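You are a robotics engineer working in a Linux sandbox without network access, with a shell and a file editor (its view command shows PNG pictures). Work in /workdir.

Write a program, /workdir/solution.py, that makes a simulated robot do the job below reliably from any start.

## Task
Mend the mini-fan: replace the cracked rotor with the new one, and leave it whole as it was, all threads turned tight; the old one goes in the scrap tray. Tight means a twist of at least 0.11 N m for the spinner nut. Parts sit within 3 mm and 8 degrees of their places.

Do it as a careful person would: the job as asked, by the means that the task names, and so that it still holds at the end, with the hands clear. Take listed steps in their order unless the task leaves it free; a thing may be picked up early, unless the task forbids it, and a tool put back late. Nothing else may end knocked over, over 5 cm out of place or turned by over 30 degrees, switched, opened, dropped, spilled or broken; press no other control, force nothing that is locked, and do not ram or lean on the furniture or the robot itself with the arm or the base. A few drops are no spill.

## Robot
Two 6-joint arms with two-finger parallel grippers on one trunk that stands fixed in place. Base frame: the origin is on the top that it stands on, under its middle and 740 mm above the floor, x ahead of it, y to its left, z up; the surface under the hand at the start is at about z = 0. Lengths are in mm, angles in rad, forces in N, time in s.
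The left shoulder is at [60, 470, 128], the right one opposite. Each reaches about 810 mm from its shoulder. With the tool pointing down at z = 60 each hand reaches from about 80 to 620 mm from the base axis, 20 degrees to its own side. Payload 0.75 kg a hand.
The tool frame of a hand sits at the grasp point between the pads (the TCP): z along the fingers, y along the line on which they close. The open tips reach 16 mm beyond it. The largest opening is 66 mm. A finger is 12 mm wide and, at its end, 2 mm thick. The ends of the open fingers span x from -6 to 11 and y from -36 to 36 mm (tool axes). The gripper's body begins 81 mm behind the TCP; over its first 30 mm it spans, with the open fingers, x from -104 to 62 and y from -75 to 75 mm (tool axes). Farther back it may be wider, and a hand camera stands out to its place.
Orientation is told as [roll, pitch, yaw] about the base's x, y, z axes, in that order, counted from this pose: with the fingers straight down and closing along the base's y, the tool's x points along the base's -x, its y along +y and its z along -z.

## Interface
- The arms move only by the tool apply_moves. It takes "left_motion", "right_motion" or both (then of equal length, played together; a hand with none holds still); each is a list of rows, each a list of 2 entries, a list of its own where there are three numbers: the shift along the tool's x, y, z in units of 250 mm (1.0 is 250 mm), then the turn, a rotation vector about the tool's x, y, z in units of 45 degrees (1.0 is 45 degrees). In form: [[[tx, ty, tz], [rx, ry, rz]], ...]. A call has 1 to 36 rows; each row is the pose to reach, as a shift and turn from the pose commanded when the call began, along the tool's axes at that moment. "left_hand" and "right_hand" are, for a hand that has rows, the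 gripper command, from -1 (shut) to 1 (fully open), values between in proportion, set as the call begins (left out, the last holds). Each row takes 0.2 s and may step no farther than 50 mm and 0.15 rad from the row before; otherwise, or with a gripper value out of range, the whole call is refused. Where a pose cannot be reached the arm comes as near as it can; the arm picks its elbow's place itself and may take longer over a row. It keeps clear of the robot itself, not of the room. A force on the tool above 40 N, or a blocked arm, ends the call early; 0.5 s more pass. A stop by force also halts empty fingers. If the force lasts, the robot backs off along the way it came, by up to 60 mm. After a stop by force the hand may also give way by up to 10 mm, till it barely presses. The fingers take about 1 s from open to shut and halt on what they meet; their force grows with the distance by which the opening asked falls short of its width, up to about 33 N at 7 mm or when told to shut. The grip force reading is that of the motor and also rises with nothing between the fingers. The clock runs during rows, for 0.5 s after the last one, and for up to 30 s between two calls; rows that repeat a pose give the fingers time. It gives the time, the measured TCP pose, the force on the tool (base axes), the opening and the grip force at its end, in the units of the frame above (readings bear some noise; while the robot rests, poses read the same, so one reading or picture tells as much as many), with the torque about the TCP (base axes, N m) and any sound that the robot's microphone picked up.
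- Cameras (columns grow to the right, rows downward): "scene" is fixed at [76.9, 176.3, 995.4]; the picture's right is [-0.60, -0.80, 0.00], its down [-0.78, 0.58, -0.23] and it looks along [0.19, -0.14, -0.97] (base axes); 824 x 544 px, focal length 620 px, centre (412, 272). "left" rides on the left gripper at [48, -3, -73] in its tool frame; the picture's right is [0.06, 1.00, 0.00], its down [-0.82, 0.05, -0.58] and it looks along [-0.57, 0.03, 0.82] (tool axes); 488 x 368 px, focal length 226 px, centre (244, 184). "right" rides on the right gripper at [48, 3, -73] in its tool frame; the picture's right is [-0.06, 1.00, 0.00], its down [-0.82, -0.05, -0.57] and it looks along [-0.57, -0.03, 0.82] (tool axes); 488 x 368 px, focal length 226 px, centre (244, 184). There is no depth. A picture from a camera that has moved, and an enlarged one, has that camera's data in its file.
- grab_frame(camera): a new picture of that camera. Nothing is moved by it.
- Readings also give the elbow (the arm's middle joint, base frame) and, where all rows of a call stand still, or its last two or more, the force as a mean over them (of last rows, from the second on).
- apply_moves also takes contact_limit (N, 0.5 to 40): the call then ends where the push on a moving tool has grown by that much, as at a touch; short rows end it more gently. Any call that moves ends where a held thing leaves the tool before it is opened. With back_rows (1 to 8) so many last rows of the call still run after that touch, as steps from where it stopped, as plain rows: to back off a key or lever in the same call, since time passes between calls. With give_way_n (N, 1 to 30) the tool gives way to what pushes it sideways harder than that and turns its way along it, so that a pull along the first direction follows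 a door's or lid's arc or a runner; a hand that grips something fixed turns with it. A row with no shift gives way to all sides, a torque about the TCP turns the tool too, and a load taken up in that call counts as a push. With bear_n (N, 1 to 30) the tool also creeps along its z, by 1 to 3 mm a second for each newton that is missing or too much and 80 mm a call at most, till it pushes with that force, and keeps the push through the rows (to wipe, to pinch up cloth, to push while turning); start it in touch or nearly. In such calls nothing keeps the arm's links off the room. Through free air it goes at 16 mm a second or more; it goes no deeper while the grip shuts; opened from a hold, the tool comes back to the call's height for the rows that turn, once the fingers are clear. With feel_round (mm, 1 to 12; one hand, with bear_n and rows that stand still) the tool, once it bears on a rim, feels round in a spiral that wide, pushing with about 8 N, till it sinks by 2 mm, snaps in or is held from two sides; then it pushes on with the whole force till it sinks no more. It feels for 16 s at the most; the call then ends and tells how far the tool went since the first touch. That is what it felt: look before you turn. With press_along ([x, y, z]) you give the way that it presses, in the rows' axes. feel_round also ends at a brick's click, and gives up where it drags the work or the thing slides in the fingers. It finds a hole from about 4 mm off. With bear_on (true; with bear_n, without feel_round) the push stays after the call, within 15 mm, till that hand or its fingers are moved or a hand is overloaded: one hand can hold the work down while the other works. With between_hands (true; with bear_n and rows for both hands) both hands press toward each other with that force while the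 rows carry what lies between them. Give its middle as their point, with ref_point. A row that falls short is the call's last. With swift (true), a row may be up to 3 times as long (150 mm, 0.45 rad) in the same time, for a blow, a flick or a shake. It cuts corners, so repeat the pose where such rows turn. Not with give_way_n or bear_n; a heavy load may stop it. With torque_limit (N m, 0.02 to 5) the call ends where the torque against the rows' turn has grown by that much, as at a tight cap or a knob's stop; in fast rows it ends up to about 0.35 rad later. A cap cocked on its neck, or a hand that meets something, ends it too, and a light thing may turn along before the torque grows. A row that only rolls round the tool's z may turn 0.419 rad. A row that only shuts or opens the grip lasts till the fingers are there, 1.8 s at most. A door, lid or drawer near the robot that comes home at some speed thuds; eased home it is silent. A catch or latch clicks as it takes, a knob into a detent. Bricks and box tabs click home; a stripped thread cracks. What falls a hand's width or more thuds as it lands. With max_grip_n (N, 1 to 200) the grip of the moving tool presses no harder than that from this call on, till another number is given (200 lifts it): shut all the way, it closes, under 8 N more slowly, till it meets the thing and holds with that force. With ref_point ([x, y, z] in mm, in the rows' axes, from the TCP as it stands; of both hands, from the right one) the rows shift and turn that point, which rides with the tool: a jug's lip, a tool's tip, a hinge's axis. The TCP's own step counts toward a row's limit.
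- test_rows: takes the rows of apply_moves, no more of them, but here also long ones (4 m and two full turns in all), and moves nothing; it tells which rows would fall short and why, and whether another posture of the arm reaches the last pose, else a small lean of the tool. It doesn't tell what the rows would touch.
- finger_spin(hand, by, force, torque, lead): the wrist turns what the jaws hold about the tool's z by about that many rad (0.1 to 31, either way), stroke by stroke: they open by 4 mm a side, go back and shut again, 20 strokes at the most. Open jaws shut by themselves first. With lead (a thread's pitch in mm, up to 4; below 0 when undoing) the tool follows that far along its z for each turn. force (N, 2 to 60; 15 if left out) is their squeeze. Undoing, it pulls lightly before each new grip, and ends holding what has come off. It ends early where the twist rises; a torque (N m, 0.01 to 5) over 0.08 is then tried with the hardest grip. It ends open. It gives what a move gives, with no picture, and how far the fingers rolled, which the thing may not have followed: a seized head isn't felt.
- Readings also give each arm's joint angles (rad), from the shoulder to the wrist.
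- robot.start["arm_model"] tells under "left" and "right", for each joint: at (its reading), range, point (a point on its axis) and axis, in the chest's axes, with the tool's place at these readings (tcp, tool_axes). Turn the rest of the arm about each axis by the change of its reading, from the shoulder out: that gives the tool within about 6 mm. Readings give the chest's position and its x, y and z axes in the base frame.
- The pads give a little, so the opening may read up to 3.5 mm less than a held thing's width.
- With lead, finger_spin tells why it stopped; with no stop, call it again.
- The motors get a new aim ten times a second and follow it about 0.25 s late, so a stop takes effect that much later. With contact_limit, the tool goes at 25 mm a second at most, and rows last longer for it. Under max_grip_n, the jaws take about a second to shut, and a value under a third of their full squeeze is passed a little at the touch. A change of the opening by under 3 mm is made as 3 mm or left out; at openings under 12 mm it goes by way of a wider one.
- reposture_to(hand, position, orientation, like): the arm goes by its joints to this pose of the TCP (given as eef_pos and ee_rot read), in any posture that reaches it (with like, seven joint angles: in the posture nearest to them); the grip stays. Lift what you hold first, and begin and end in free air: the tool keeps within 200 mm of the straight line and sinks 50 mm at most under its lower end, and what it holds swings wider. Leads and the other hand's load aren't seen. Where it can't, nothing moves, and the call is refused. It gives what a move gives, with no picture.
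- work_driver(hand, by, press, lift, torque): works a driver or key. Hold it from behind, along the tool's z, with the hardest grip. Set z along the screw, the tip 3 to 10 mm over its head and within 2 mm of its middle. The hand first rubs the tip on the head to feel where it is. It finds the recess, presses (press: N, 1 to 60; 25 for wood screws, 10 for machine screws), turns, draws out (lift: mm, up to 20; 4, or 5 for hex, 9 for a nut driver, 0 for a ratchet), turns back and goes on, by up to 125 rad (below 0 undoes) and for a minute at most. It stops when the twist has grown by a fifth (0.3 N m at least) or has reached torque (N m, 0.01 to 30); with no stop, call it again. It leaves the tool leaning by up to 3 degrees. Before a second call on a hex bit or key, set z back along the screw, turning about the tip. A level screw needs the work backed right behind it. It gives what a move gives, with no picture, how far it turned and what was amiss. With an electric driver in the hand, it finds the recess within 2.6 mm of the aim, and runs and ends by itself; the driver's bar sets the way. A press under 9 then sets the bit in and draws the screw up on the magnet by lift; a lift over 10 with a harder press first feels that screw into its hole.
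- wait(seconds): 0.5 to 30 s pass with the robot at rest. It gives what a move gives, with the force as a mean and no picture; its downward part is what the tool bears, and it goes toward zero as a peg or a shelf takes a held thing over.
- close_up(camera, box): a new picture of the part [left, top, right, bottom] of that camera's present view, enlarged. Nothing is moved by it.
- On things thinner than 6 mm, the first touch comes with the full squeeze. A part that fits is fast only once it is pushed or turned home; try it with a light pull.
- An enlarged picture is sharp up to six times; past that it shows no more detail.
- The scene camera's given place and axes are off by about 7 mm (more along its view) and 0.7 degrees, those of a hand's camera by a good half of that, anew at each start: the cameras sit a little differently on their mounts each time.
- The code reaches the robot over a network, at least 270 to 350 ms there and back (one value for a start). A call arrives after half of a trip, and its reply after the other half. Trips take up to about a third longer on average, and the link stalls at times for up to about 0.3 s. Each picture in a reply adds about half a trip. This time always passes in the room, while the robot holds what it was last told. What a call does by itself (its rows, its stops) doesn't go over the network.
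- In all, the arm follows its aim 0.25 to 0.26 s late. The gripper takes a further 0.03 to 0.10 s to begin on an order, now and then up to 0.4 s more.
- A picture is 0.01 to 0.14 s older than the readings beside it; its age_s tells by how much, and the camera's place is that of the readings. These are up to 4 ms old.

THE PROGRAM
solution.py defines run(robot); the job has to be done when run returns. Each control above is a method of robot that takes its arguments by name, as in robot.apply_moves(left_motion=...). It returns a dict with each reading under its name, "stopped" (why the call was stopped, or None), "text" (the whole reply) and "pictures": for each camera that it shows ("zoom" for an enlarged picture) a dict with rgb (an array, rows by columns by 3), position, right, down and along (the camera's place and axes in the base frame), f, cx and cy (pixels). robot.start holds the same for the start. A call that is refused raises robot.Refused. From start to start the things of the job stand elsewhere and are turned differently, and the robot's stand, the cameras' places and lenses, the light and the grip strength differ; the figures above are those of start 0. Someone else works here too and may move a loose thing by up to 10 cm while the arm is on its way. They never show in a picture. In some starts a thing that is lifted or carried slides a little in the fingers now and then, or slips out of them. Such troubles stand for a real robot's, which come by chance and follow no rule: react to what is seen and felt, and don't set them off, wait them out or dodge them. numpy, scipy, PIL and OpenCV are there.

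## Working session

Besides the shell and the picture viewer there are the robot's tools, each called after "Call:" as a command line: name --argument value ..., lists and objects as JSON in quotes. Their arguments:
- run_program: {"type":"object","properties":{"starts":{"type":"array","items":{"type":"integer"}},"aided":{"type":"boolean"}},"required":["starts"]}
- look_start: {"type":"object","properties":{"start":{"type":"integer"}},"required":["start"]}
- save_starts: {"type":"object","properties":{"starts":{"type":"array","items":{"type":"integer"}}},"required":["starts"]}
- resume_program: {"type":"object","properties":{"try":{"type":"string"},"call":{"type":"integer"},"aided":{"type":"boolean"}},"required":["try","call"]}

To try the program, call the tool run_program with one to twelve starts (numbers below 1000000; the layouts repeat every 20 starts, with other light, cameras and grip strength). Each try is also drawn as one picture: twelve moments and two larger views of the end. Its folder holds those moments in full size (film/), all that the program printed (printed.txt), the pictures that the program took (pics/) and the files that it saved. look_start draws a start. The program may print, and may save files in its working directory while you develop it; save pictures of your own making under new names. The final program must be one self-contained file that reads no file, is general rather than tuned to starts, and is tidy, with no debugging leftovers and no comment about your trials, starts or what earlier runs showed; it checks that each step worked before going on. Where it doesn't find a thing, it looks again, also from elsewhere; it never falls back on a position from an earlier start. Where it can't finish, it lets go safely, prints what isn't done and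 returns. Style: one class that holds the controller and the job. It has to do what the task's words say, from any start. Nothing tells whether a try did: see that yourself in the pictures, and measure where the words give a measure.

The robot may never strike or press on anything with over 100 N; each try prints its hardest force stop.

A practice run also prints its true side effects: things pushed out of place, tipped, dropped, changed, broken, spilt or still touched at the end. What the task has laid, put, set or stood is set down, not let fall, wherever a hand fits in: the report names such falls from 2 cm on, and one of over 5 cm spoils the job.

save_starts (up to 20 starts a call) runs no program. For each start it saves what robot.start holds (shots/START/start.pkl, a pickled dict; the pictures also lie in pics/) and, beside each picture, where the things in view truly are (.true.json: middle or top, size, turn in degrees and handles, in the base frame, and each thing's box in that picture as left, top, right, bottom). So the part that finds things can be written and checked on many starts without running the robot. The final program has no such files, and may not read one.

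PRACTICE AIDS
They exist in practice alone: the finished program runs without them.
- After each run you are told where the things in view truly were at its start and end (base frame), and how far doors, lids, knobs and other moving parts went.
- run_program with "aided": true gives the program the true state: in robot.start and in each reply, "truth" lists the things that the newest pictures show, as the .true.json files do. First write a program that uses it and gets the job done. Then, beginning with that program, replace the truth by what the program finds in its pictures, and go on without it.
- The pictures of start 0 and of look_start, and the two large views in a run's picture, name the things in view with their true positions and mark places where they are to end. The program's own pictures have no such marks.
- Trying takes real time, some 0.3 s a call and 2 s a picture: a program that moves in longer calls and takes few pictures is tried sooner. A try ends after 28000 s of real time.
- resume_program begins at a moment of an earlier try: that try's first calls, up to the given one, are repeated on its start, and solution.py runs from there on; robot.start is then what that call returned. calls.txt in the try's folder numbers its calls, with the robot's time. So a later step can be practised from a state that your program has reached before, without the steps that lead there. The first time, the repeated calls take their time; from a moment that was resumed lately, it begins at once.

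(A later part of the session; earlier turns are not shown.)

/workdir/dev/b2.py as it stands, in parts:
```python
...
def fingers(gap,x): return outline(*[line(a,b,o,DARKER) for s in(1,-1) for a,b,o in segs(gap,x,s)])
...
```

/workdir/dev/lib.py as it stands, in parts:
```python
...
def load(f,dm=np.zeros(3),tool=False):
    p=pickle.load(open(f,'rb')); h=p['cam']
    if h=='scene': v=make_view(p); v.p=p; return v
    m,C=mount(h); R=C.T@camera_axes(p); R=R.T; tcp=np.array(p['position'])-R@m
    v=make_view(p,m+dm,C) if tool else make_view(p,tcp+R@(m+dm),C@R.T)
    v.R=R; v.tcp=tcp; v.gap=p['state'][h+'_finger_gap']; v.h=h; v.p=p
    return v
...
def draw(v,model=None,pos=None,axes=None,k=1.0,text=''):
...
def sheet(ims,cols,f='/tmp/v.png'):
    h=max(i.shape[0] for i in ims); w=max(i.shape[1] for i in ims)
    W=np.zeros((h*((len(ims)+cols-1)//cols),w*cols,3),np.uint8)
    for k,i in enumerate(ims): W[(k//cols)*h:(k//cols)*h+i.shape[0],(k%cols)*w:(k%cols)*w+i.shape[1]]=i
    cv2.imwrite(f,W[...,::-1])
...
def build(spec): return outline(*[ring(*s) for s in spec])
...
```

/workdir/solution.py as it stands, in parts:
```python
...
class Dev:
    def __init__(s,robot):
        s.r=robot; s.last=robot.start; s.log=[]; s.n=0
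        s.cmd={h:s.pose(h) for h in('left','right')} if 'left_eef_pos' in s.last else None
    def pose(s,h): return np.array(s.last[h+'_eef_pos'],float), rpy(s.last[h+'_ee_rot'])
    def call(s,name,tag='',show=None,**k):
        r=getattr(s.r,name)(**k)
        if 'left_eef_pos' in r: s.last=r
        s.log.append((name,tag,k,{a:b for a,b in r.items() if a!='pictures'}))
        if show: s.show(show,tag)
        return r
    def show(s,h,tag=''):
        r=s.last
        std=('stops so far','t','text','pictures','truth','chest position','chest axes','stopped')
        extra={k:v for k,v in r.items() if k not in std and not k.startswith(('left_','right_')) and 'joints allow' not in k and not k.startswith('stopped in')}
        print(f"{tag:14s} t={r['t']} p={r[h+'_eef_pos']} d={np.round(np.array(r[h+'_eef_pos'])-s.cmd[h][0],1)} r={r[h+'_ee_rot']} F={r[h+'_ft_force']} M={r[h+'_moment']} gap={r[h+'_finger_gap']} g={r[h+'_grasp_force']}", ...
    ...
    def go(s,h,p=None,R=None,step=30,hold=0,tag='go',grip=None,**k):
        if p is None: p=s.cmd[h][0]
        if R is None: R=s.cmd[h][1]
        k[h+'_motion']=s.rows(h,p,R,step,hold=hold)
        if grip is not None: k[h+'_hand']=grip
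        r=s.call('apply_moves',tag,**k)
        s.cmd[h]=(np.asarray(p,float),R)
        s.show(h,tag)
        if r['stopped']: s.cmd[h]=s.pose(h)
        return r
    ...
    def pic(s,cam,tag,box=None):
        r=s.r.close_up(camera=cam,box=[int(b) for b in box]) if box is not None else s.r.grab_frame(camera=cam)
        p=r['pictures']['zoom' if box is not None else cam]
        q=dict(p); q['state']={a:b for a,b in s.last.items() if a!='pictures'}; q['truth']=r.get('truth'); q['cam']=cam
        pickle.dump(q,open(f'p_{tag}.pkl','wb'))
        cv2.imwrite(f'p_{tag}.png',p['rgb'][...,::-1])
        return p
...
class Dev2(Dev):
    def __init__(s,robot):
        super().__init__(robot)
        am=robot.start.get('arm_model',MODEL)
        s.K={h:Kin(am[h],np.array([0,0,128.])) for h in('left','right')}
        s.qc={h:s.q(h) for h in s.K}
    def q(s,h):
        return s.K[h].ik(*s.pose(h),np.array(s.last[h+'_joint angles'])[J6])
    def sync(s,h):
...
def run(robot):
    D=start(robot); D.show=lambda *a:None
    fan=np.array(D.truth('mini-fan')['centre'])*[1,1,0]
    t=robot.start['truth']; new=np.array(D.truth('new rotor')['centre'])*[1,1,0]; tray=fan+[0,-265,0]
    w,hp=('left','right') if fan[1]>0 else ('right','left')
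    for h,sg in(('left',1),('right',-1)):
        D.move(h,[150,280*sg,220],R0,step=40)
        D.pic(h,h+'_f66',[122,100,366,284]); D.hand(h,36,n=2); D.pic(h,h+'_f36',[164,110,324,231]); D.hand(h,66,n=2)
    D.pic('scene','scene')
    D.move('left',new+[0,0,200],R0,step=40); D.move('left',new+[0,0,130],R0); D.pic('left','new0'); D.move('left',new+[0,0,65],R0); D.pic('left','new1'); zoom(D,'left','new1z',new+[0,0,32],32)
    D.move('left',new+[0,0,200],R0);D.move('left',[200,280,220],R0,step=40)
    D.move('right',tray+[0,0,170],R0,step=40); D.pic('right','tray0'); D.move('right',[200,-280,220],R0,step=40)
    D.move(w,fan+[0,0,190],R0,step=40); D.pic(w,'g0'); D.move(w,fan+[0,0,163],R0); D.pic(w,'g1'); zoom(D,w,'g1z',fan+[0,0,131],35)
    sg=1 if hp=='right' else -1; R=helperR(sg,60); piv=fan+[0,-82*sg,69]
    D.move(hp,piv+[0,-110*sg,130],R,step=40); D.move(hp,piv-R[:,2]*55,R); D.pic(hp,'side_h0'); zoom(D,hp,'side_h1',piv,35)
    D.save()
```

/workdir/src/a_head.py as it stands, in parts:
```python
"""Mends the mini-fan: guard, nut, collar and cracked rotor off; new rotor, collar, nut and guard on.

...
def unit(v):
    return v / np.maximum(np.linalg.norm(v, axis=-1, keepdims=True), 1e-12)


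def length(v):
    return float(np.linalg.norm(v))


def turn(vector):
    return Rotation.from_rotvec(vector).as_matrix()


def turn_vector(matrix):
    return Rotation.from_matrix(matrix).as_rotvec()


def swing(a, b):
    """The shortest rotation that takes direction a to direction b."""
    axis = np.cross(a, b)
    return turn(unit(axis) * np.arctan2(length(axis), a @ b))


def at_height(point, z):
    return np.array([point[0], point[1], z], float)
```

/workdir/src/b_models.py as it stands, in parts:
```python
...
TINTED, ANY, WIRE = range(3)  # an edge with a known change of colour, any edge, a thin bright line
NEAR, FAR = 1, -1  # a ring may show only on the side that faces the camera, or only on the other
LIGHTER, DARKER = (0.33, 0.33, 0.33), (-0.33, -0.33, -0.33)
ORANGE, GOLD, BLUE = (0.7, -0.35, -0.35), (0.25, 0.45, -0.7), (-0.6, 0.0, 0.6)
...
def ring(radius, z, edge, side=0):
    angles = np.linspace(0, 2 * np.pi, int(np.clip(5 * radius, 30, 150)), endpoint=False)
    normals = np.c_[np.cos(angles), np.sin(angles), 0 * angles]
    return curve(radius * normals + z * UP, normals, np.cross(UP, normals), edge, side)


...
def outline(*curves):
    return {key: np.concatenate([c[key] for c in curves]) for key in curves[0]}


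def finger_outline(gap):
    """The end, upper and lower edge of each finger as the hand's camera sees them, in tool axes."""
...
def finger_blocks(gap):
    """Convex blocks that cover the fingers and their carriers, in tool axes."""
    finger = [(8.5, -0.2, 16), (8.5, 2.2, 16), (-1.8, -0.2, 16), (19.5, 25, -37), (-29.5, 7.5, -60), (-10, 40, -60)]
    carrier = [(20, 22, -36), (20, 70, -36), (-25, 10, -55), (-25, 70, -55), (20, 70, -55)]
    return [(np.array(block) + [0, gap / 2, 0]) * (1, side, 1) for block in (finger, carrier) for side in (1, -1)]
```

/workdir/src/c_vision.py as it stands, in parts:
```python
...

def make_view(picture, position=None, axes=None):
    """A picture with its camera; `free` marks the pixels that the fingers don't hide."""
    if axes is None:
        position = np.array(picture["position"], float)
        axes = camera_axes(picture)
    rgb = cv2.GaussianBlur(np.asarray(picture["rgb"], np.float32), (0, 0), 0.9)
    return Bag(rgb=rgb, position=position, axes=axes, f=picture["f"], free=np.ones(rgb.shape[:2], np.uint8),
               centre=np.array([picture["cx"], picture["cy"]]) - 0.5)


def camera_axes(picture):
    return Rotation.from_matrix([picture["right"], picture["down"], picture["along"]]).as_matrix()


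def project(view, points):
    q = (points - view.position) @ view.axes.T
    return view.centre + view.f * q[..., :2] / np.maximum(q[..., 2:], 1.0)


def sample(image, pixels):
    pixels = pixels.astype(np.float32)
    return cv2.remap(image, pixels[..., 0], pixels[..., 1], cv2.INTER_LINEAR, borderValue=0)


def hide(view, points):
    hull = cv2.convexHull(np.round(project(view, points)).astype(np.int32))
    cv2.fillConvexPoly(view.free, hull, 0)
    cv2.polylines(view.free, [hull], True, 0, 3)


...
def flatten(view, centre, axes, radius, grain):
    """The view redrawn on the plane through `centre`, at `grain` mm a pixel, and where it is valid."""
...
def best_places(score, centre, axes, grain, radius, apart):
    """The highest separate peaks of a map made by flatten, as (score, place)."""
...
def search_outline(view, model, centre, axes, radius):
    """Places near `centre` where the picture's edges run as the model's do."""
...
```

View /tmp/v.png

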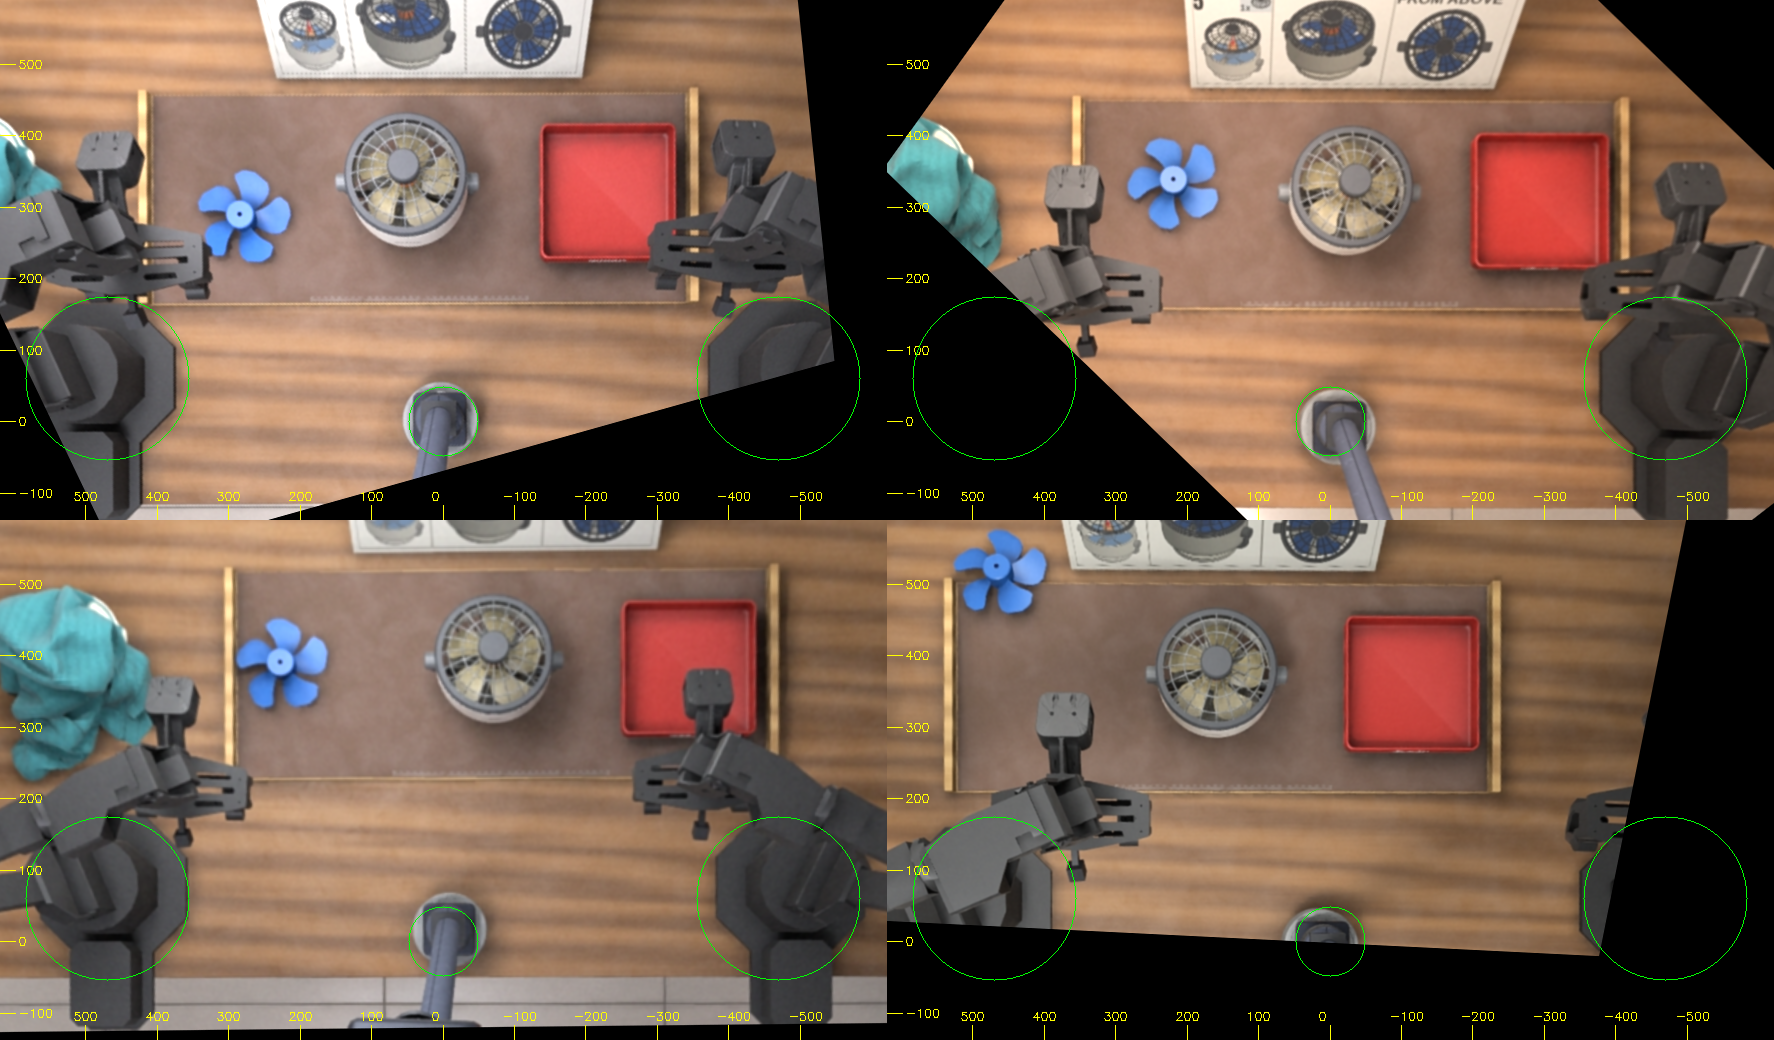

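```bash
cd /workdir && cat >> src/b_models.py <<'E'

def spokes(radius, z):
    """Radial wires, as seen by a coarse search."""
    wires = ring(radius, z, WIRE)
    return dict(wires, normal=wires["tangent"], tangent=wires["normal"])


# Each outline has its origin in the middle of the thing's top and its z axis upward (the pivot's, outward).
RIM = outline(ring(77, 0, LIGHTER), ring(72.1, 0, DARKER))
PIVOT = outline(ring(9.1, 0, ANY), ring(11, -1.9, ANY))
GUARD = outline(ring(18, 0, ANY), ring(20, -2, ANY, FAR), ring(40.1, -14.5, WIRE), ring(58.2, -21.6, WIRE),
                ring(77, -32.7, BLUE))
GUARD_COARSE = outline(ring(20, -2, ANY), spokes(27, -12), spokes(33, -13), ring(40.1, -14.5, WIRE), spokes(49, -18),
                       ring(58.2, -21.6, WIRE), ring(67, -30, ANY), ring(77, -32.7, ANY))
NUT = outline(ring(14.5, 0, ORANGE, FAR), ring(14.5, 0, ANY, NEAR), ring(15, -13.5, ORANGE, NEAR))
COLLAR = outline(ring(13, 0, GOLD), ring(13, -8, GOLD, NEAR), ring(3.33, 0, ANY))
HUB = outline(ring(17.5, 0, ANY), ring(19, -1.55, ANY), ring(3.3, 0, ANY))

# Colours as (hue in degrees, its tolerance, least saturation, most saturation).
COLOURS = {"orange": (22, 10, 0.72, 1), "gold": (46, 10, 0.6, 1), "tan": (46, 11, 0.22, 0.52),
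           "blue": (217, 20, 0.38, 1), "red": (358, 13, 0.55, 1)}

RIM_HEIGHT = 93.4  # the rim's top over the table
SHAFT_TIP = 12.6  # over the rim
PIVOT_OUT, PIVOT_DROP = 91.5, 24.4  # the pivot knob's face from the fan's axis, and under the rim
BOARD_TOP, BOARD_HALF = 8.0, np.array([145.0, 360.0])
TRAY_FLOOR, TRAY_HALF = 12.0, 90.0


def make_part(name, model, colour, radius, height, width, bite, seat):
    """`width` is gripped, `bite` deep from the top; `seat` is the top's height over the rim when fitted."""
    return Bag(name=name, model=model, colour=colour, radius=radius, height=height, width=width, bite=bite, seat=seat,
               coarse=GUARD_COARSE if model is GUARD else model, pos=None, axis=UP, place="loose")

E
cat >> src/c_vision.py <<'E'

def has_colour(rgb, colour):
    hue, tolerance, least, most = COLOURS[colour]
    hsv = cv2.cvtColor(rgb / 255, cv2.COLOR_RGB2HSV)
    return ((np.abs((hsv[..., 0] - hue + 180) % 360 - 180) < tolerance) & (hsv[..., 1] > least)
            & (hsv[..., 1] <= most) & (hsv[..., 2] > 0.15))


def search_colour(view, colour, size, centre, radius, square=False):
    """Places near `centre` with a level patch of that colour and half-width, and none of it around.

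    The dark arms and a rotor in front of the patch count neither for a place nor against it.
    """
    grain = 1 + size / 40
    rgb, valid = flatten(view, centre, np.eye(3), radius + 1.4 * size, grain)
    patch = has_colour(rgb, colour)
    hidden = (valid == 0) | (rgb.max(2) < 50) | has_colour(rgb, "tan")
    field = np.where(hidden & ~patch, 0.25, patch * valid).astype(np.float32)
    n = int(1.4 * size / grain)
    rows, columns = np.abs(np.mgrid[-n:n + 1, -n:n + 1]) * grain / size
    distance = np.maximum(rows, columns) if square else np.hypot(rows, columns)
    inside, around = distance <= 1, (distance > 1.05) & (distance < 1.4)
    score = cv2.filter2D(field, -1, inside / inside.sum() - around / around.sum())
    return best_places(score, centre, np.eye(3), grain, radius, size)

E
cat > src/d_arm.py <<'E'

# ---------------------------------------------------------------- the arms

# Friction keeps a joint short of its command by about this much when it turns up or down.
LAG_UP = np.array([0.003, 0.011, 0.003, 0.005, 0.006, 0.006])
LAG_DOWN = np.array([-0.002, -0.025, -0.007, -0.003, -0.004, -0.004])
TIPS = 16.0  # the fingertips beyond the TCP
FULL_GAP = 66.0


def arm_chain(model, chest):
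    moving = np.ptp(model["range"], axis=1) > 0
    return Bag(moving=moving, at=np.array(model["at"])[moving], points=np.array(model["point"])[moving] + chest,
               axes=unit(np.array(model["axis"]))[moving], limits=np.array(model["range"])[moving],
               tcp=np.array(model["tcp"]) + chest, tool=turn(turn_vector(np.transpose(model["tool_axes"]))))


def forward(chain, joints):
    """The tool's place and axes, and their Jacobian."""
    rotation, shift, lines = np.eye(3), np.zeros(3), []
    for point, axis, step in zip(chain.points, chain.axes, turn(chain.axes * (joints - chain.at)[:, None])):
        lines.append((rotation @ point + shift, rotation @ axis))
        shift, rotation = shift + rotation @ (point - step @ point), rotation @ step
    pos = rotation @ chain.tcp + shift
    points, axes = np.transpose(lines, (1, 0, 2))
    return pos, rotation @ chain.tool, np.c_[np.cross(axes, pos - points), axes].T


def inverse(chain, pos, axes, joints):
    weights = np.repeat([1.0, 200.0], 3)
    for _ in range(40):
        now, now_axes, jacobian = forward(chain, joints)
        error = weights * np.r_[pos - now, turn_vector(axes @ now_axes.T)]
        if np.abs(error).max() < 1e-3:
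            break
        jacobian = weights[:, None] * jacobian
        step = np.linalg.solve(jacobian.T @ jacobian + 4 * np.eye(6), jacobian.T @ error)
        joints = np.clip(joints + step * min(1, 0.3 / np.abs(step).max()), *chain.limits.T)
    return joints


def row(shift=(0, 0, 0), rotation=(0, 0, 0)):
    return [[float(v) / 250 for v in shift], [float(v) / (np.pi / 4) for v in rotation]]


def upright(yaw=0.0):
    return turn(yaw * UP) @ DOWN


def distance_to_path(point, a, b):
    point, a, b = point[:2], a[:2], b[:2]
    share = np.clip((point - a) @ (b - a) / max((b - a) @ (b - a), 1e-9), 0, 1)
    return length(a + share * (b - a) - point)

E
cat > src/e_job.py <<'E'

# ---------------------------------------------------------------- the controller and the job

class FanRepair:
    """A step that doesn't work raises RuntimeError and is tried again from a fresh look."""

    def __init__(self, robot):
        self.robot = robot
        self.readings = robot.start
        self.left, self.right = self.make_hand("left"), self.make_hand("right")
        self.worker = self.helper = None
        self.guard = make_part("guard", GUARD, None, 77, 42, 40, 9.5, 37.6)
        self.nut = make_part("nut", NUT, "orange", 15, 14, 30, 9.5, 16.6)
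        self.collar = make_part("collar", COLLAR, "gold", 13, 8, 26, 6, 2.6)
        self.old = make_part("cracked rotor", HUB, "tan", 67, 24, 38, 7.5, -5.4)
        self.new = make_part("new rotor", HUB, "blue", 67, 24, 38, 7.5, -5.4)
        self.parts = [self.guard, self.nut, self.collar, self.old, self.new]
        for part in self.parts[:4]:
            part.place = "fan"
        self.fan = Bag(pos=None, axis=UP, steadied=False)  # pos is the middle of the rim
        self.board = self.tray = None
        self.scene_error = np.zeros(3)

    def make_hand(self, name):
        """`lean` turns the tool's axes as read into those that its camera finds; `aim` is the joints' command."""
        start = self.robot.start
        hand = Bag(name=name, side=SIDE[name], lean=np.eye(3), held=None, grasp=None, camera_error=np.zeros(3),
                   chain=arm_chain(start["arm_model"][name], np.array(start["chest position"])))
        pos, axes = self.pose(hand)
        picture = start["pictures"][name]
        hand.camera_pos, hand.camera_axes = axes.T @ (picture["position"] - pos), camera_axes(picture) @ axes
        hand.aim = self.joints(hand)
        return hand

    # ------------------------------------------------------------ moving

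    def call(self, control, **arguments):
        try:
            reply = getattr(self.robot, control)(**arguments)
        except self.robot.Refused as refusal:
            raise RuntimeError(f"{control} was refused: {refusal}") from refusal
        if "left_eef_pos" in reply:
            self.readings = reply
        return reply

    def read(self, hand, key):
        return np.array(self.readings[f"{hand.name}_{key}"], float)

    def pose(self, hand):
        axes = Rotation.from_euler("xyz", self.read(hand, "ee_rot")).as_matrix() @ DOWN
        return self.read(hand, "eef_pos"), hand.lean @ axes

    def joints(self, hand):
        pos, axes = self.pose(hand)
        return inverse(hand.chain, pos, hand.lean.T @ axes, self.read(hand, "joint angles")[hand.chain.moving])

    def send(self, hand, rows, gap=None, **options):
        options[f"{hand.name}_motion"] = rows
        if gap is not None:
            options[f"{hand.name}_hand"] = float(np.clip(2 * gap / FULL_GAP - 1, -1, 1))
        reply = self.call("apply_moves", **options)
        if hand.held and self.read(hand, "finger_gap") < hand.held.width - 9:
            part, hand.held = hand.held, None
            part.place = "loose"
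            hand.aim = self.joints(hand)
            raise RuntimeError(f"the {part.name} left the fingers")
        return reply

    def move(self, hand, pos, axes=None, pace=36.0, **options):
        """Goes straight to a pose, with each joint's command ahead of it by its lag. True if nothing stopped it."""
        first, first_axes = self.pose(hand)
        rotation = np.zeros(3) if axes is None else turn_vector(axes @ first_axes.T)
        count = int(min(35, 1 + np.ceil(1.57 * max(length(pos - first) / pace, length(rotation) / 0.11))))
        start = joints = moved = self.joints(hand)
        lag, way, aims = hand.aim - start, np.zeros(6), [hand.aim]
        for share in (1 - np.cos(np.pi * np.arange(1, count + 1) / count)) / 2:
            between = hand.lean.T @ turn(share * rotation) @ first_axes
            joints = inverse(hand.chain, first + share * (pos - first), between, joints)
            turning = (np.abs(joints - moved) > 0.0015) | (np.sign(joints - moved) == way)
            way = np.where(turning, np.sign(joints - moved), way)
            moved = np.where(turning, joints, moved)
            lag = np.where(way > 0, LAG_UP, np.where(way < 0, LAG_DOWN, lag))
            aims.append(moved + lag)
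        poses = [forward(hand.chain, aim)[:2] for aim in aims]
        origin, frame = poses[0]
        rows = [row(frame.T @ (p - origin), turn_vector(frame.T @ a)) for p, a in poses[1:]]
        reply = self.send(hand, rows + rows[-1:], **options)
        now = self.joints(hand)
        if reply["stopped"]:
            hand.aim = now
            return False
        lag = np.clip(aims[-1] - now, LAG_DOWN - 0.003, LAG_UP + 0.003)
        sliding = (np.sign(now - start) == way) & (np.abs(now - start) > 0.004)
        hand.aim = now + np.where(sliding, 0.7 * np.where(way > 0, LAG_UP, LAG_DOWN) + 0.3 * lag, lag)
        return True

    def reach(self, hand, pos, axes=None, within=2.0, **options):
        """Moves to a pose in free air and makes up for what it falls short."""
        for _ in range(4):
            if not self.move(hand, pos, axes, **options):
                raise RuntimeError(f"the {hand.name} hand was stopped on its way")
            miss = length(self.pose(hand)[0] - pos)
            if miss < within:
                return
        if miss > within + 12:
            raise RuntimeError(f"the {hand.name} hand can't reach {np.round(pos)}")

    def travel(self, hand, pos, axes, within=5.0):
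        """Goes up, across and down, as low as clears the things on the way."""
        here = self.pose(hand)[0]
        part = hand.held
        hang = TIPS + (part.height - part.bite if part else 0)
        height = max(70, 58 + hang)
        if self.fan.pos is not None and distance_to_path(self.fan.pos, here, pos) < 115 + (part.radius if part else 40):
            tops = [SHAFT_TIP] + [p.seat + 3 * (p is self.nut) for p in self.parts if p.place == "fan"]
            height = self.fan.pos[2] + max(tops) + hang + 12
        if length((pos - here)[:2]) > 12:
            if here[2] < height - 3:
                self.reach(hand, at_height(here, height), within=6)
            if pos[2] < height - 3:
                self.reach(hand, at_height(pos, height), axes, within=8)
        self.reach(hand, pos, axes, within)

    def rest(self, hand):
        self.travel(hand, np.array([130.0, 290.0 * hand.side, 200.0]), upright(), within=15)

    def set_gap(self, hand, gap):
        self.send(hand, [row()], gap)
        if abs(self.read(hand, "finger_gap") - gap) > 2:
            self.send(hand, [row()] * 3)
        return float(self.read(hand, "finger_gap"))

    def roll(self, hand, angle, step=0.35, pause=0, **options):
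        """Turns the wrist alone; a positive angle is clockwise from above. Gives the angle that it made."""
        before = self.joints(hand)[5]
        count = int(np.ceil(abs(angle) / step))
        rows = [row(rotation=(0, 0, angle * (i + 1) / count)) for i in range(count)]
        self.send(hand, [row()] * pause + rows + rows[-1:], **options)
        hand.aim[5] = self.joints(hand)[5]
        return before - hand.aim[5]

    # ------------------------------------------------------------ looking

    def look(self, hand, target=None, size=None):
        """A view from the hand's camera, enlarged round `target` if one is given."""
        if target is None:
            picture = self.call("grab_frame", camera=hand.name)["pictures"][hand.name]
        else:
            pos, axes = self.pose(hand)
            whole = self.robot.start["pictures"][hand.name]
            q = hand.camera_axes @ (axes.T @ (target - pos) - hand.camera_pos - hand.camera_error)
            full = np.array(whole["rgb"].shape[1::-1], float)
            half = full / 2 * np.clip(2 * whole["f"] * size / max(q[2], 1) / full[1], 1 / 6, 1)
            middle = np.clip(whole["f"] * q[:2] / max(q[2], 1) + [whole["cx"], whole["cy"]], half, full - half)
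            box = [int(v) for v in np.r_[middle - half, middle + half]]
            picture = self.call("close_up", camera=hand.name, box=box)["pictures"]["zoom"]
        axes = camera_axes(picture).T @ hand.camera_axes
        pos = picture["position"] - axes @ hand.camera_pos
        axes = hand.lean @ axes
        view = make_view(picture, pos + axes @ (hand.camera_pos + hand.camera_error), hand.camera_axes @ axes.T)
        view.tool, view.tool_axes, view.whole = pos, axes, view.free.copy()
        for block in finger_blocks(self.read(hand, "finger_gap")):
            hide(view, pos + block @ axes.T)
        return view

    def look_at_scene(self):
        view = make_view(self.call("grab_frame", camera="scene")["pictures"]["scene"])
        view.position -= self.scene_error
        return view

    def calibrate(self, hand):
        """Finds where the hand's camera truly sits, from where it sees the fingers."""
        for yaw in (0.0, 0.5, -0.5, 1.0):
            self.reach(hand, np.array([130.0, 290.0 * hand.side, 200.0]), upright(yaw * hand.side), 15, gap=FULL_GAP)
            pos, axes = self.pose(hand)
            view = self.look(hand, pos + 8 * axes[:, 2], 42)
            view.free = view.whole
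            found = fit([view], finger_outline(FULL_GAP), view.tool, view.tool_axes, 6.5, 0.003)
            if found.score > 0.75:
                hand.camera_error -= view.tool_axes.T @ (found.pos - view.tool)
                return
        raise RuntimeError(f"the {hand.name} camera doesn't show the fingers")

    def detect(self, view, model, coarse, guess, axis, radius, enough=0.55):
        """The best fit of an outline within `radius` of the guess, or None."""
        axes = swing(UP, axis)
        best = None
        for _, place in search_outline(view, coarse, guess, axes, radius)[:2]:
            found = fit([view], model, place, axes, 5.0, 0.07)
            if found.score > enough and found.count > 25 and (best is None or found.count > best.count):
                best = found
                if found.score > 0.8:
                    break
        return best

    def level_on_fan(self, hand, view, found, over_rim):
        """Takes the fan's axis as the true vertical, and corrects the hand's lean and the fan's place by it."""
        correction = swing(found.axis, UP)
        hand.lean = correction @ hand.lean
        self.fan.pos = view.tool + correction @ (found.pos - view.tool) - over_rim * UP
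        for part in self.parts:
            if part.place == "fan":
                part.pos, part.axis = self.fan.pos + part.seat * UP, UP

    def see_rim(self):
        view = self.look(self.worker)
        enough = 0.3 if self.worker.held in (self.old, self.new, self.guard) else 0.5
        found = fit([view], RIM, self.fan.pos, np.eye(3), 2.5, 0.025)
        if found.score < enough:
            found = self.detect(view, RIM, RIM, self.fan.pos, UP, 40 if self.fan.steadied else 120, enough)
        if found is None:
            raise RuntimeError("the fan's rim isn't in sight")
        self.level_on_fan(self.worker, view, found, 0)

    def see_close(self, hand, part, spread=2.5, lean=0.05):
        """Measures a part that is about where it is thought to be. False if it isn't there."""
        view = self.look(hand, part.pos - 4 * part.axis, min(part.width, 2 * part.radius) / 2 + 10) \
            if part is not self.guard else self.look(hand)
        found = fit([view], part.model, part.pos, swing(UP, part.axis), spread, lean)
        if found.score < 0.6:
            found = self.detect(view, part.model, part.coarse, part.pos, part.axis, 14)
        if found is None or (part.colour and self.colour_share(view, part, found) < 0.4):
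            return False
        part.pos, part.axis = found.pos, found.axis
        if part is self.guard and part.place == "fan":
            self.level_on_fan(hand, view, found, part.seat)
        return True

    @staticmethod
    def colour_share(view, part, found):
        points = found.pos + ring(0.33 * part.width, 0, ANY)["point"] @ swing(UP, found.axis).T
        return has_colour(sample(view.rgb, project(view, points)[None]), part.colour).mean()

    def see_in_hand(self, hand):
        """Measures how the held part sits in the fingers."""
        part = hand.held
        pos, axes = self.pose(hand)
        part.pos, part.axis = pos + axes @ hand.grasp.pos, axes @ hand.grasp.axis
        if not self.see_close(hand, part):
            raise RuntimeError(f"the {part.name} has shifted in the fingers")
        hand.grasp = Bag(pos=axes.T @ (part.pos - pos), axis=axes.T @ part.axis)

    def candidates(self, view, part, centre, radius):
        if part is self.guard:
            return [place for score, place in search_outline(view, part.coarse, centre, np.eye(3), radius) if score > 0.12]
        found = search_colour(view, part.colour, part.radius, centre - 0.4 * part.height * UP, radius)
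        return [at_height(place, centre[2]) for score, place in found if score > 0.15]

    def guesses(self, hand, part):
        """Where a part may be: where it was, then wherever the cameras show something like it."""
        top = RIM_HEIGHT + part.seat if part.place == "fan" else BOARD_TOP + part.height
        if part.pos is not None:
            yield at_height(part.pos, part.pos[2] if abs(part.pos[2] - top) < 20 else top)
        middle = np.array([280.0, 0.0, top])
        self.rest(hand)
        yield from self.candidates(self.look_at_scene(), part, middle, 580)[:2]
        for x, y in ((130, 290), (130, 90), (300, 290), (300, 90), (20, 200)):
            self.travel(hand, np.array([x, y * hand.side, 190.0]), upright(), within=15)
            yield from self.candidates(self.look(hand), part, np.array([x + 60, y * hand.side, top]), 280)[:1]

    def hover(self, hand, part, clear, within=2.0):
        """Brings the fingertips `clear` over the part's top, the tool along its axis."""
        axes = swing(UP, part.axis) @ upright(self.free_yaw(hand, part.pos))
        aside = 0 if part is self.nut else 1.5
        self.travel(hand, part.pos + (TIPS + clear) * part.axis - aside * axes[:, 0], axes, within)

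    def free_yaw(self, hand, pos):
        """The hand's bracket juts out ahead; near the leaflet it is turned to the side."""
        return 1.1 * hand.side if self.board is not None and pos[0] > self.board[0] + 70 else 0.0

    def in_reach(self, hand, pos, height=70.0):
        shoulder = hand.chain.points[1]
        return 150 < length((pos - shoulder)[:2]) < np.sqrt(598 ** 2 - (height + 200 - shoulder[2]) ** 2)

    def find(self, hand, part):
        """Finds a loose part, or the guard on the fan, and leaves the hand close over it."""
        for guess in self.guesses(hand, part):
            for _ in range(3):
                if not self.in_reach(hand, guess, guess[2] + 25):
                    break
                part.pos, part.axis = guess, UP
                self.hover(hand, part, 18 if part.place == "fan" else 50, within=6)
                view = self.look(hand)
                found = self.detect(view, part.model, part.coarse, guess, UP, 45)
                if found and (not part.colour or self.colour_share(view, part, found) > 0.4):
                    part.pos, part.axis = found.pos, found.axis
                    if part.place == "fan":
                        self.level_on_fan(hand, view, found, part.seat)
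                    self.hover(hand, part, 10)
                    if self.see_close(hand, part, 4.0, 0.07):
                        return
                    continue
                nearby = self.candidates(view, part, guess, 140)
                if not nearby or length(nearby[0] - guess) < 15:
                    break
                guess = nearby[0]
        raise RuntimeError(f"the {part.name} wasn't found")

    def survey(self):
        """Finds the fan, the new rotor and the tray, and gives each hand its role."""
        for hand in (self.left, self.right):
            self.calibrate(hand)
        middle = np.array([330.0, 0.0, RIM_HEIGHT + self.guard.seat])
        views = [self.look_at_scene(), self.look(self.left), self.look(self.right)]
        places = [p for view in views for p in search_outline(view, GUARD_COARSE, middle, np.eye(3), 330)]
        if not places:
            raise RuntimeError("the fan wasn't found")
        self.guard.pos = max(places, key=lambda p: p[0])[1]
        self.fan.pos = at_height(self.guard.pos, RIM_HEIGHT)
        self.worker, self.helper = (self.left, self.right) if self.fan.pos[1] > 15 else (self.right, self.left)
        rotors = [p for view in views for p in search_colour(view, "blue", self.new.radius, at_height(middle, 22), 580)]
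        if rotors:
            self.new.pos = at_height(max(rotors, key=lambda p: p[0])[1], BOARD_TOP + self.new.height)
        self.set_gap(self.worker, FULL_GAP)
        self.find(self.worker, self.guard)
        self.board = self.fan.pos.copy()
        in_scene = search_outline(views[0], GUARD_COARSE, self.guard.pos, np.eye(3), 40)
        if in_scene and in_scene[0][0] > 0.22:
            self.scene_error = in_scene[0][1] - self.guard.pos
        trays = [p for view in views for p in search_colour(view, "red", TRAY_HALF, at_height(middle, 28), 580, True)]
        if not trays:
            raise RuntimeError("the scrap tray wasn't found")
        self.tray = max(trays, key=lambda p: p[0])[1] - self.scene_error

    # ------------------------------------------------------------ handling

    def grasp(self, hand, part):
        """Takes the part that the hand hovers over."""
        self.set_gap(hand, part.width + 14)
        for _ in range(3):
            self.hover(hand, part, 5, within=1.5)
            if not self.see_close(hand, part):
                raise RuntimeError(f"the {part.name} is no longer under the hand")
            pos, axes = self.pose(hand)
            if length((axes.T @ (part.pos - pos))[:2]) < 3.5:
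                break
        axes = swing(-axes[:, 2], part.axis) @ axes
        aside = 0 if part is self.nut else 1.5
        target = part.pos + (TIPS - part.bite) * part.axis - aside * axes[:, 0]
        for _ in range(3):
            self.move(hand, target, axes, pace=8)
            if length(self.pose(hand)[0] - target) < 1.5:
                break
        gap = self.set_gap(hand, 0)
        if not part.width - 5 < gap < part.width + 2:
            self.set_gap(hand, part.width + 14)
            raise RuntimeError(f"the fingers didn't close on the {part.name}")
        pos, axes = self.pose(hand)
        hand.held, hand.grasp = part, Bag(pos=axes.T @ (part.pos - pos) * (1, 0, 1), axis=axes.T @ part.axis)

    def release(self, hand, place):
        part, hand.held = hand.held, None
        pos, axes = self.pose(hand)
        part.pos, part.axis, part.place = pos + axes @ hand.grasp.pos, UP, place
        self.set_gap(hand, part.width + 12)
        self.reach(hand, pos - (part.bite + 14) * axes[:, 2], within=5)

    def tool_for(self, hand, top, yaw=None):
        """The tool pose that holds the part upright with the middle of its top at `top`."""
        axes = self.pose(hand)[1] if yaw is None else upright(yaw)
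        axes = swing(axes @ hand.grasp.axis, UP) @ axes
        return top - axes @ hand.grasp.pos, axes

    def free_spot(self, part, near, hands):
        """The level, empty spot nearest to `near` that these hands reach."""
        taken = [(np.zeros(3), 52), (self.fan.pos, 100)] + [(h.chain.points[0], 108) for h in (self.left, self.right)]
        taken += [(p.pos, p.radius + 8) for p in self.parts if p.place == "loose" and p is not part and p.pos is not None]
        room = max(part.radius, 26) + 8
        spots = [np.array([x, y, 0.0]) for x in range(20, 400, 6) for y in range(-360, 361, 6)]
        for spot in sorted(spots, key=lambda s: length((s - near)[:2])):
            inward = BOARD_HALF - np.abs(spot - self.board)[:2]
            if ((inward.min() > part.radius + 8 or inward[0] < -part.radius - 8)
                    and all(length((spot - pos)[:2]) > radius + room for pos, radius in taken)
                    and np.abs(spot - self.tray)[:2].max() > TRAY_HALF + part.radius + 14
                    and all(self.in_reach(hand, spot, 100) for hand in hands)):
                return at_height(spot, BOARD_TOP if inward.min() > 0 else 0)
        raise RuntimeError(f"there is no room for the {part.name}")

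    def touch_down(self, hand, spot):
        """Lowers the held part on to a spot. Gives how far over the spot's height it came to rest."""
        part = hand.held
        pos, axes = self.tool_for(hand, spot + part.height * UP, 0.0)
        self.travel(hand, pos + 30 * UP, axes)
        self.see_in_hand(hand)
        pos, axes = self.tool_for(hand, spot + part.height * UP)
        self.move(hand, pos + 20 * UP, axes, pace=8, contact_limit=8)
        for depth in (16, 30):
            self.move(hand, pos - depth * UP, axes, pace=4, contact_limit=4)
            over = self.pose(hand)[0][2] - pos[2]
            if over > 4 - depth:
                break
        return over

    def park(self, hand, near, hands=()):
        self.touch_down(hand, self.free_spot(hand.held, near, (hand,) + hands))
        self.release(hand, "loose")

    def parking_place(self, part):
        side = self.worker.side
        if part is self.guard:
            return np.array([self.board[0] - 240, self.board[1] / 2 + 220 * side, 0])
        if part in (self.nut, self.collar):
            return self.board + [-118, side * (110 if part is self.nut else 165), 0]
        return np.array([self.board[0] - 230, -30 * side, 0])

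    # ------------------------------------------------------------ the helper's hold

    def steady_fan(self):
        """The helper takes the fan by the pivot knob on its own side."""
        hand = self.helper
        out = np.array([0.0, hand.side, 0.0])
        axes = turn(-hand.side * np.pi / 2 * UP) @ turn([0, -np.radians(58), 0]) @ DOWN
        face = self.fan.pos + PIVOT_OUT * out - PIVOT_DROP * UP
        self.reach(hand, face + 110 * out + 130 * UP, axes, 10, gap=44)
        for back, radius in ((55, 45), (26, 15), (26, 15), (26, 15)):
            tips = face - 10 * out - 2 * UP
            self.reach(hand, tips - (TIPS + back) * axes[:, 2] - 2.5 * axes[:, 0], axes)
            found = self.detect(self.look(hand, face, radius + 16), PIVOT, PIVOT, face, out, radius, 0.7)
            if found is None:
                raise RuntimeError("the fan's pivot knob wasn't found")
            moved, face = length(found.pos - face), found.pos
            if back < 30 and moved < 4:
                break
        self.reach(hand, face - 10 * out - 2 * UP - TIPS * axes[:, 2] - 2.5 * axes[:, 0], axes, 1.5, pace=10)
        if not 17 < self.set_gap(hand, 0) < 26:
            self.let_fan_go()
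            raise RuntimeError("the fingers didn't close on the pivot knob")
        self.fan.steadied = True

    def ease_hold(self):
        """Lets the fan settle on its foot and takes it again."""
        self.set_gap(self.helper, 30)
        if not 17 < self.set_gap(self.helper, 0) < 26:
            self.let_fan_go()
            self.steady_fan()

    def let_fan_go(self):
        hand = self.helper
        self.set_gap(hand, 44)
        self.fan.steadied = False
        pos, axes = self.pose(hand)
        self.reach(hand, pos - 60 * axes[:, 2], within=6)
        self.reach(hand, pos + [0, 110 * hand.side, 130], within=10)
        self.rest(hand)

    # ------------------------------------------------------------ taking the fan apart

    def remove_guard(self):
        hand, guard = self.worker, self.guard
        self.find(hand, guard)
        self.grasp(hand, guard)
        pos = self.pose(hand)[0]
        for lift in (6, 12, 18, 24):
            self.move(hand, pos + lift * UP, pace=4)
            if "pop" in str(self.readings.get("heard")):
                break
        guard.place = "hand"
        self.ease_hold()
        self.reach(hand, pos + 36 * UP, within=4)
        self.see_rim()
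        self.park(hand, self.parking_place(guard))

    def stroke_range(self):
        """The wrist's angles between which the worker's bracket keeps clear of the helper."""
        hand = self.worker
        x_axis = self.pose(hand)[1][:, 0]
        ahead = self.joints(hand)[5] - np.arctan2(-x_axis[1], -x_axis[0])
        low, high = sorted((ahead - 0.5 * hand.side, ahead + 2.6 * hand.side))
        return max(low, hand.chain.limits[5, 0] + 0.08), min(high, hand.chain.limits[5, 1] - 0.08)

    def wind_to(self, angle, **options):
        return self.roll(self.worker, self.joints(self.worker)[5] - angle, **options)

    def over_shaft(self, part):
        """Goes over a part on the shaft and measures the fan and the part."""
        hand = self.worker
        part.pos, part.axis = self.fan.pos + part.seat * UP, UP
        self.set_gap(hand, part.width + 14)
        self.travel(hand, self.fan.pos + (max(part.seat, SHAFT_TIP) + TIPS + 16) * UP, upright())
        self.see_rim()
        if not self.see_close(hand, part, 3.0, 0.02):
            raise RuntimeError(f"the {part.name} isn't on the shaft")
        return part.pos[2] - self.fan.pos[2] - part.seat

    def remove_nut(self):
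        hand, nut = self.worker, self.nut
        self.over_shaft(nut)
        self.grasp(hand, nut)
        low, high = self.stroke_range()
        turned = -self.wind_to(high, step=0.15)
        while turned < 7 * 2 * np.pi:
            hand.held = None
            self.wind_to(low, pause=3, gap=nut.width + 10)
            self.set_gap(hand, 0)
            hand.held = nut
            turned -= self.wind_to(high)
        nut.place = "hand"
        self.reach(hand, self.pose(hand)[0] + 25 * UP, pace=5)
        self.see_rim()
        self.park(hand, self.parking_place(nut))

    def lift_off(self, part):
        hand = self.worker
        self.over_shaft(part)
        self.grasp(hand, part)
        part.place = "hand"
        self.reach(hand, self.pose(hand)[0] + (SHAFT_TIP - part.seat + part.height + 12) * UP, pace=8, within=4)

    def remove_collar(self):
        self.lift_off(self.collar)
        self.park(self.worker, self.parking_place(self.collar))

    def remove_old_rotor(self):
        self.lift_off(self.old)
        if self.worker is self.right:
            self.scrap()
        else:
            self.park(self.worker, self.parking_place(self.old), (self.right,))

    def take(self, hand, part):
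        self.set_gap(hand, FULL_GAP)
        self.find(hand, part)
        self.grasp(hand, part)
        part.place = "hand"

    def pass_new_rotor(self):
        """Brings the new rotor to where the right hand reaches it."""
        if self.worker is self.right:
            self.rest(self.right)
            self.take(self.left, self.new)
            self.park(self.left, self.parking_place(self.new), (self.right,))
            self.rest(self.left)

    def scrap(self):
        hand = self.right
        self.touch_down(hand, at_height(self.tray, TRAY_FLOOR))
        self.release(hand, "tray")

    # ------------------------------------------------------------ the job

    def steps(self):
        return [self.survey, self.pass_new_rotor, self.steady_fan, self.remove_guard, self.remove_nut,
                self.remove_collar, self.remove_old_rotor]

    def run(self):
        for step in self.steps():
            step()


def run(robot):
    FanRepair(robot).run()
E
cat > dev/wrap.py <<'E'

# ================= development wrapper =================
import pickle, base64, sys, traceback, time
np.set_printoptions(precision=1, suppress=True, linewidth=250)
_S = Bag(n=0, fits=[], view=None, log=[], pics=0, job=None)
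_fit, _make_view, _Fan = fit, make_view, FanRepair

def _who(k=2):
    f = sys._getframe(k); names = []
    while f and len(names) < 3:
        n = f.f_code.co_name
        if n not in ('call', 'send', 'run', '_dev', 'look', 'attempt', '<listcomp>') and not n.startswith('_'): names.append(n)
        if n == 'run': break
        f = f.f_back
    return '<'.join(names)

def make_view(picture, *a):
    v = _make_view(picture, *a); v.n = _S.n; v.raw = picture['rgb']; _S.views[_S.n] = v; return v
_S.views = {}

def fit(views, model, pos, axes, spread, lean):
    F = _fit(views, model, pos, axes, spread, lean); v = views[0]
    name = next((k for k, m in globals().items() if m is model), 'fingers')
    tool = f' tool={v.tool_axes.T @ (F.pos - v.tool)} lean={np.degrees((v.tool_axes.T @ F.axis)[:2])}' if hasattr(v, 'tool') else ''
    print(f'     fit#{v.n} {name} s={F.score:.2f}/{F.count} pos={F.pos} d={F.pos - pos} ax={np.degrees(F.axis[:2])}{tool}')
    _S.fits.append(dict(n=v.n, name=name, pos=F.pos, axis=F.axis, score=F.score, prior=(np.array(pos), axes, spread, lean)))
    return F

def _truth(r):
    t = r.get('truth'); t = t['things'] if isinstance(t, dict) else t
    return {x['name']: x for x in t or [] if 'centre' in x}

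class FanRepair(_Fan):
    def call(self, control, **k):
        _S.n += 1
        r = _Fan.call(self, control, **k)
        _S.log.append((_S.n, control, k, {a: b for a, b in r.items() if a != 'pictures'}))
        if control in ('grab_frame', 'close_up'):
            T = _truth(r)
            if T and TRUTH: print('     truth', ' '.join(f"{n.split()[-1] if 'rotor' not in n else n[:3]}{x['centre']}y{x['yaw']:.0f}t{x['tilt']}".replace('.0', '').replace(' ', '') for n, x in T.items() if n.split()[-1] in ('rotor', 'nut', 'collar', 'guard', 'mini-fan')))
            return r
        h = 'left' if 'left_motion' in k or k.get('hand') == 'left' else 'right' if control != 'wait' else self.worker.name
        std = ('stops so far', 't', 'text', 'pictures', 'truth', 'chest position', 'chest axes', 'stopped')
        extra = {a: b for a, b in r.items() if a not in std and not a.startswith(('left_', 'right_')) and not a.startswith('stopped in')}
        opt = {a: b for a, b in k.items() if not a.endswith('_motion') and not a.endswith('_hand')}
        f = sys._getframe(2); d = f" e={np.array(r[h + '_eef_pos']) - f.f_locals['pos']}" if f.f_code.co_name == 'move' else ''
        print(f"{_S.n:3d} {h[0]} {_who(1)} p={np.array(r[h + '_eef_pos'])}{d} q6={r[h + '_joint angles'][6]:.2f} F={np.array(r[h + '_ft_force'])} Mz={r[h + '_moment'][2]} gap={r[h + '_finger_gap']}", opt or '', (r['stopped'] or '')[:110], str(extra)[:260] if extra else '')
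        return r

    def _state(self):
        return pickle.dumps(dict(n=_S.n, start=self._start, vars={a: b for a, b in vars(self).items() if a not in ('robot', '_start')}))

def _dev(robot):
    if STATE:
        st = pickle.loads(base64.b64decode(STATE)); job = FanRepair.__new__(FanRepair); vars(job).update(st['vars'])
        robot.start = dict(st['start']); job.robot = robot; _S.n = st['n']
        robot.start['pictures'] = {c: dict(p, rgb=np.zeros(p['rgb'] + (3,), np.uint8)) for c, p in st['start']['pictures'].items()}
        job._start = st['start']
        job.guard.model, job.guard.coarse, job.nut.model, job.nut.coarse, job.collar.model, job.collar.coarse = GUARD, GUARD_COARSE, NUT, NUT, COLLAR, COLLAR
        job.old.model = job.old.coarse = job.new.model = job.new.coarse = HUB
    else:
        job = FanRepair(robot)
        job._start = dict(pictures={c: dict(p, rgb=p['rgb'].shape[:2]) for c, p in robot.start['pictures'].items()})
    all_steps = job.steps(); names = [s.__name__ for s in all_steps]
    chosen = all_steps[names.index(FIRST) if FIRST in names else len(names) if FIRST else 0:names.index(LAST) + 1 if LAST else None]
    def wrap(step):
        seen = []
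        def _go():
            print(f'==== {step.__name__} from call {_S.n} t={job.readings["t"]}')
            if not seen: open(f'state_{step.__name__}.pkl', 'wb').write(job._state())
            seen.append(1)
            try: return step()
            except RuntimeError as e: print('!!!! ', e, '@', ' '.join(f'{f.name}:{f.lineno}' for f in traceback.extract_tb(e.__traceback__)[1:])); raise
        _go.__name__ = step.__name__; _go.__doc__ = step.__doc__
        return _go
    FanRepair.steps = lambda self: [wrap(s) for s in chosen]
    try:
        job.run()
        open('state_end.pkl', 'wb').write(job._state())
        if 'extra' in globals(): extra(job)
    except Exception: traceback.print_exc(file=sys.stdout)
    finally:
        V = {n: dict({a: b for a, b in vars(v).items() if a not in ('rgb', 'whole', 'raw', 'free')}, raw=cv2.imencode('.png', v.raw)[1], free=cv2.imencode('.png', v.free)[1]) for n, v in _S.views.items()}
        pickle.dump(dict(views=V, fits=_S.fits, log=_S.log), open('dbg.pkl', 'wb'))
        print('calls', _S.n, 't', job.readings['t'])

def run(robot): _dev(robot)
E
cat > dev/build.py <<'E'
"""build.py final | build.py [--resume RUN STATE] [--first S] [--last S] [--extra FILE] [--truth]"""
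import sys,glob,base64,pickle,argparse
src=''.join(open(f).read() for f in sorted(glob.glob('/workdir/src/*.py')))
if sys.argv[1:]==['final']: open('/workdir/solution.py','w').write(src); sys.exit()
ap=argparse.ArgumentParser(); ap.add_argument('--resume',nargs=2); ap.add_argument('--first'); ap.add_argument('--last'); ap.add_argument('--extra'); ap.add_argument('--truth',action='store_true'); a=ap.parse_args()
st=None
if a.resume:
    raw=open(glob.glob(f'/workdir/runs/{a.resume[0]}*/state_{a.resume[1]}.pkl')[0],'rb').read(); st=base64.b64encode(raw).decode(); print('resume at call',pickle.loads(raw)['n'])
    a.first=a.first or a.resume[1]
t=src+open('/workdir/dev/wrap.py').read()+(open(a.extra).read() if a.extra else '')+f'\nFIRST={a.first!r}; LAST={a.last!r}; TRUTH={a.truth}\nSTATE={st!r}\n'
open('/workdir/solution.py','w').write(t); compile(t,'s','exec')
E
cat >> dev/lib.py <<'E'
def dbg(run):
    d=glob.glob(f'/workdir/runs/{run}*')[0] if not run.startswith('/') else run
    D=pickle.load(open(d+'/dbg.pkl','rb')); V={}
    for n,v in D['views'].items():
        b=Bag(**v); b.raw=cv2.imdecode(v['raw'],-1); b.free=cv2.imdecode(v['free'],-1); b.rgb=cv2.GaussianBlur(b.raw.astype(np.float32),(0,0),.9); V[n]=b
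    return Bag(views=V,fits=D['fits'],log=D['log'],dir=d)
E
cat > dev/show.py <<'E'
exec(open('/workdir/dev/lib.py').read())
D=dbg(sys.argv[1]); k=float(sys.argv[2]); ims=[]; ns=[]
for a in sys.argv[3:]:
    lo,hi=(map(int,a.split('-')) if '-' in a else (int(a),int(a))); ns+=[n for n in D.views if lo<=n<=hi]
for n in ns:
    v=D.views[n]; F=[f for f in D.fits if f['n']==n and f['name']!='fingers']; kk=k*488/v.rgb.shape[1]
    if F: f=max(F,key=lambda f:f['score']); ims.append(draw(v,globals()[f['name']],f['pos'],f['axis'],kk,f"{n} {f['name']} {f['score']:.2f}"))
    else: ims.append(draw(v,k=kk,text=str(n)))
sheet(ims,min(len(ims),int(1960/(488*k))))
E
python3 dev/build.py --truth && python3 -m pyflakes src/e_job.py 2>/dev/null | head -3
```

```text
(no output)
```

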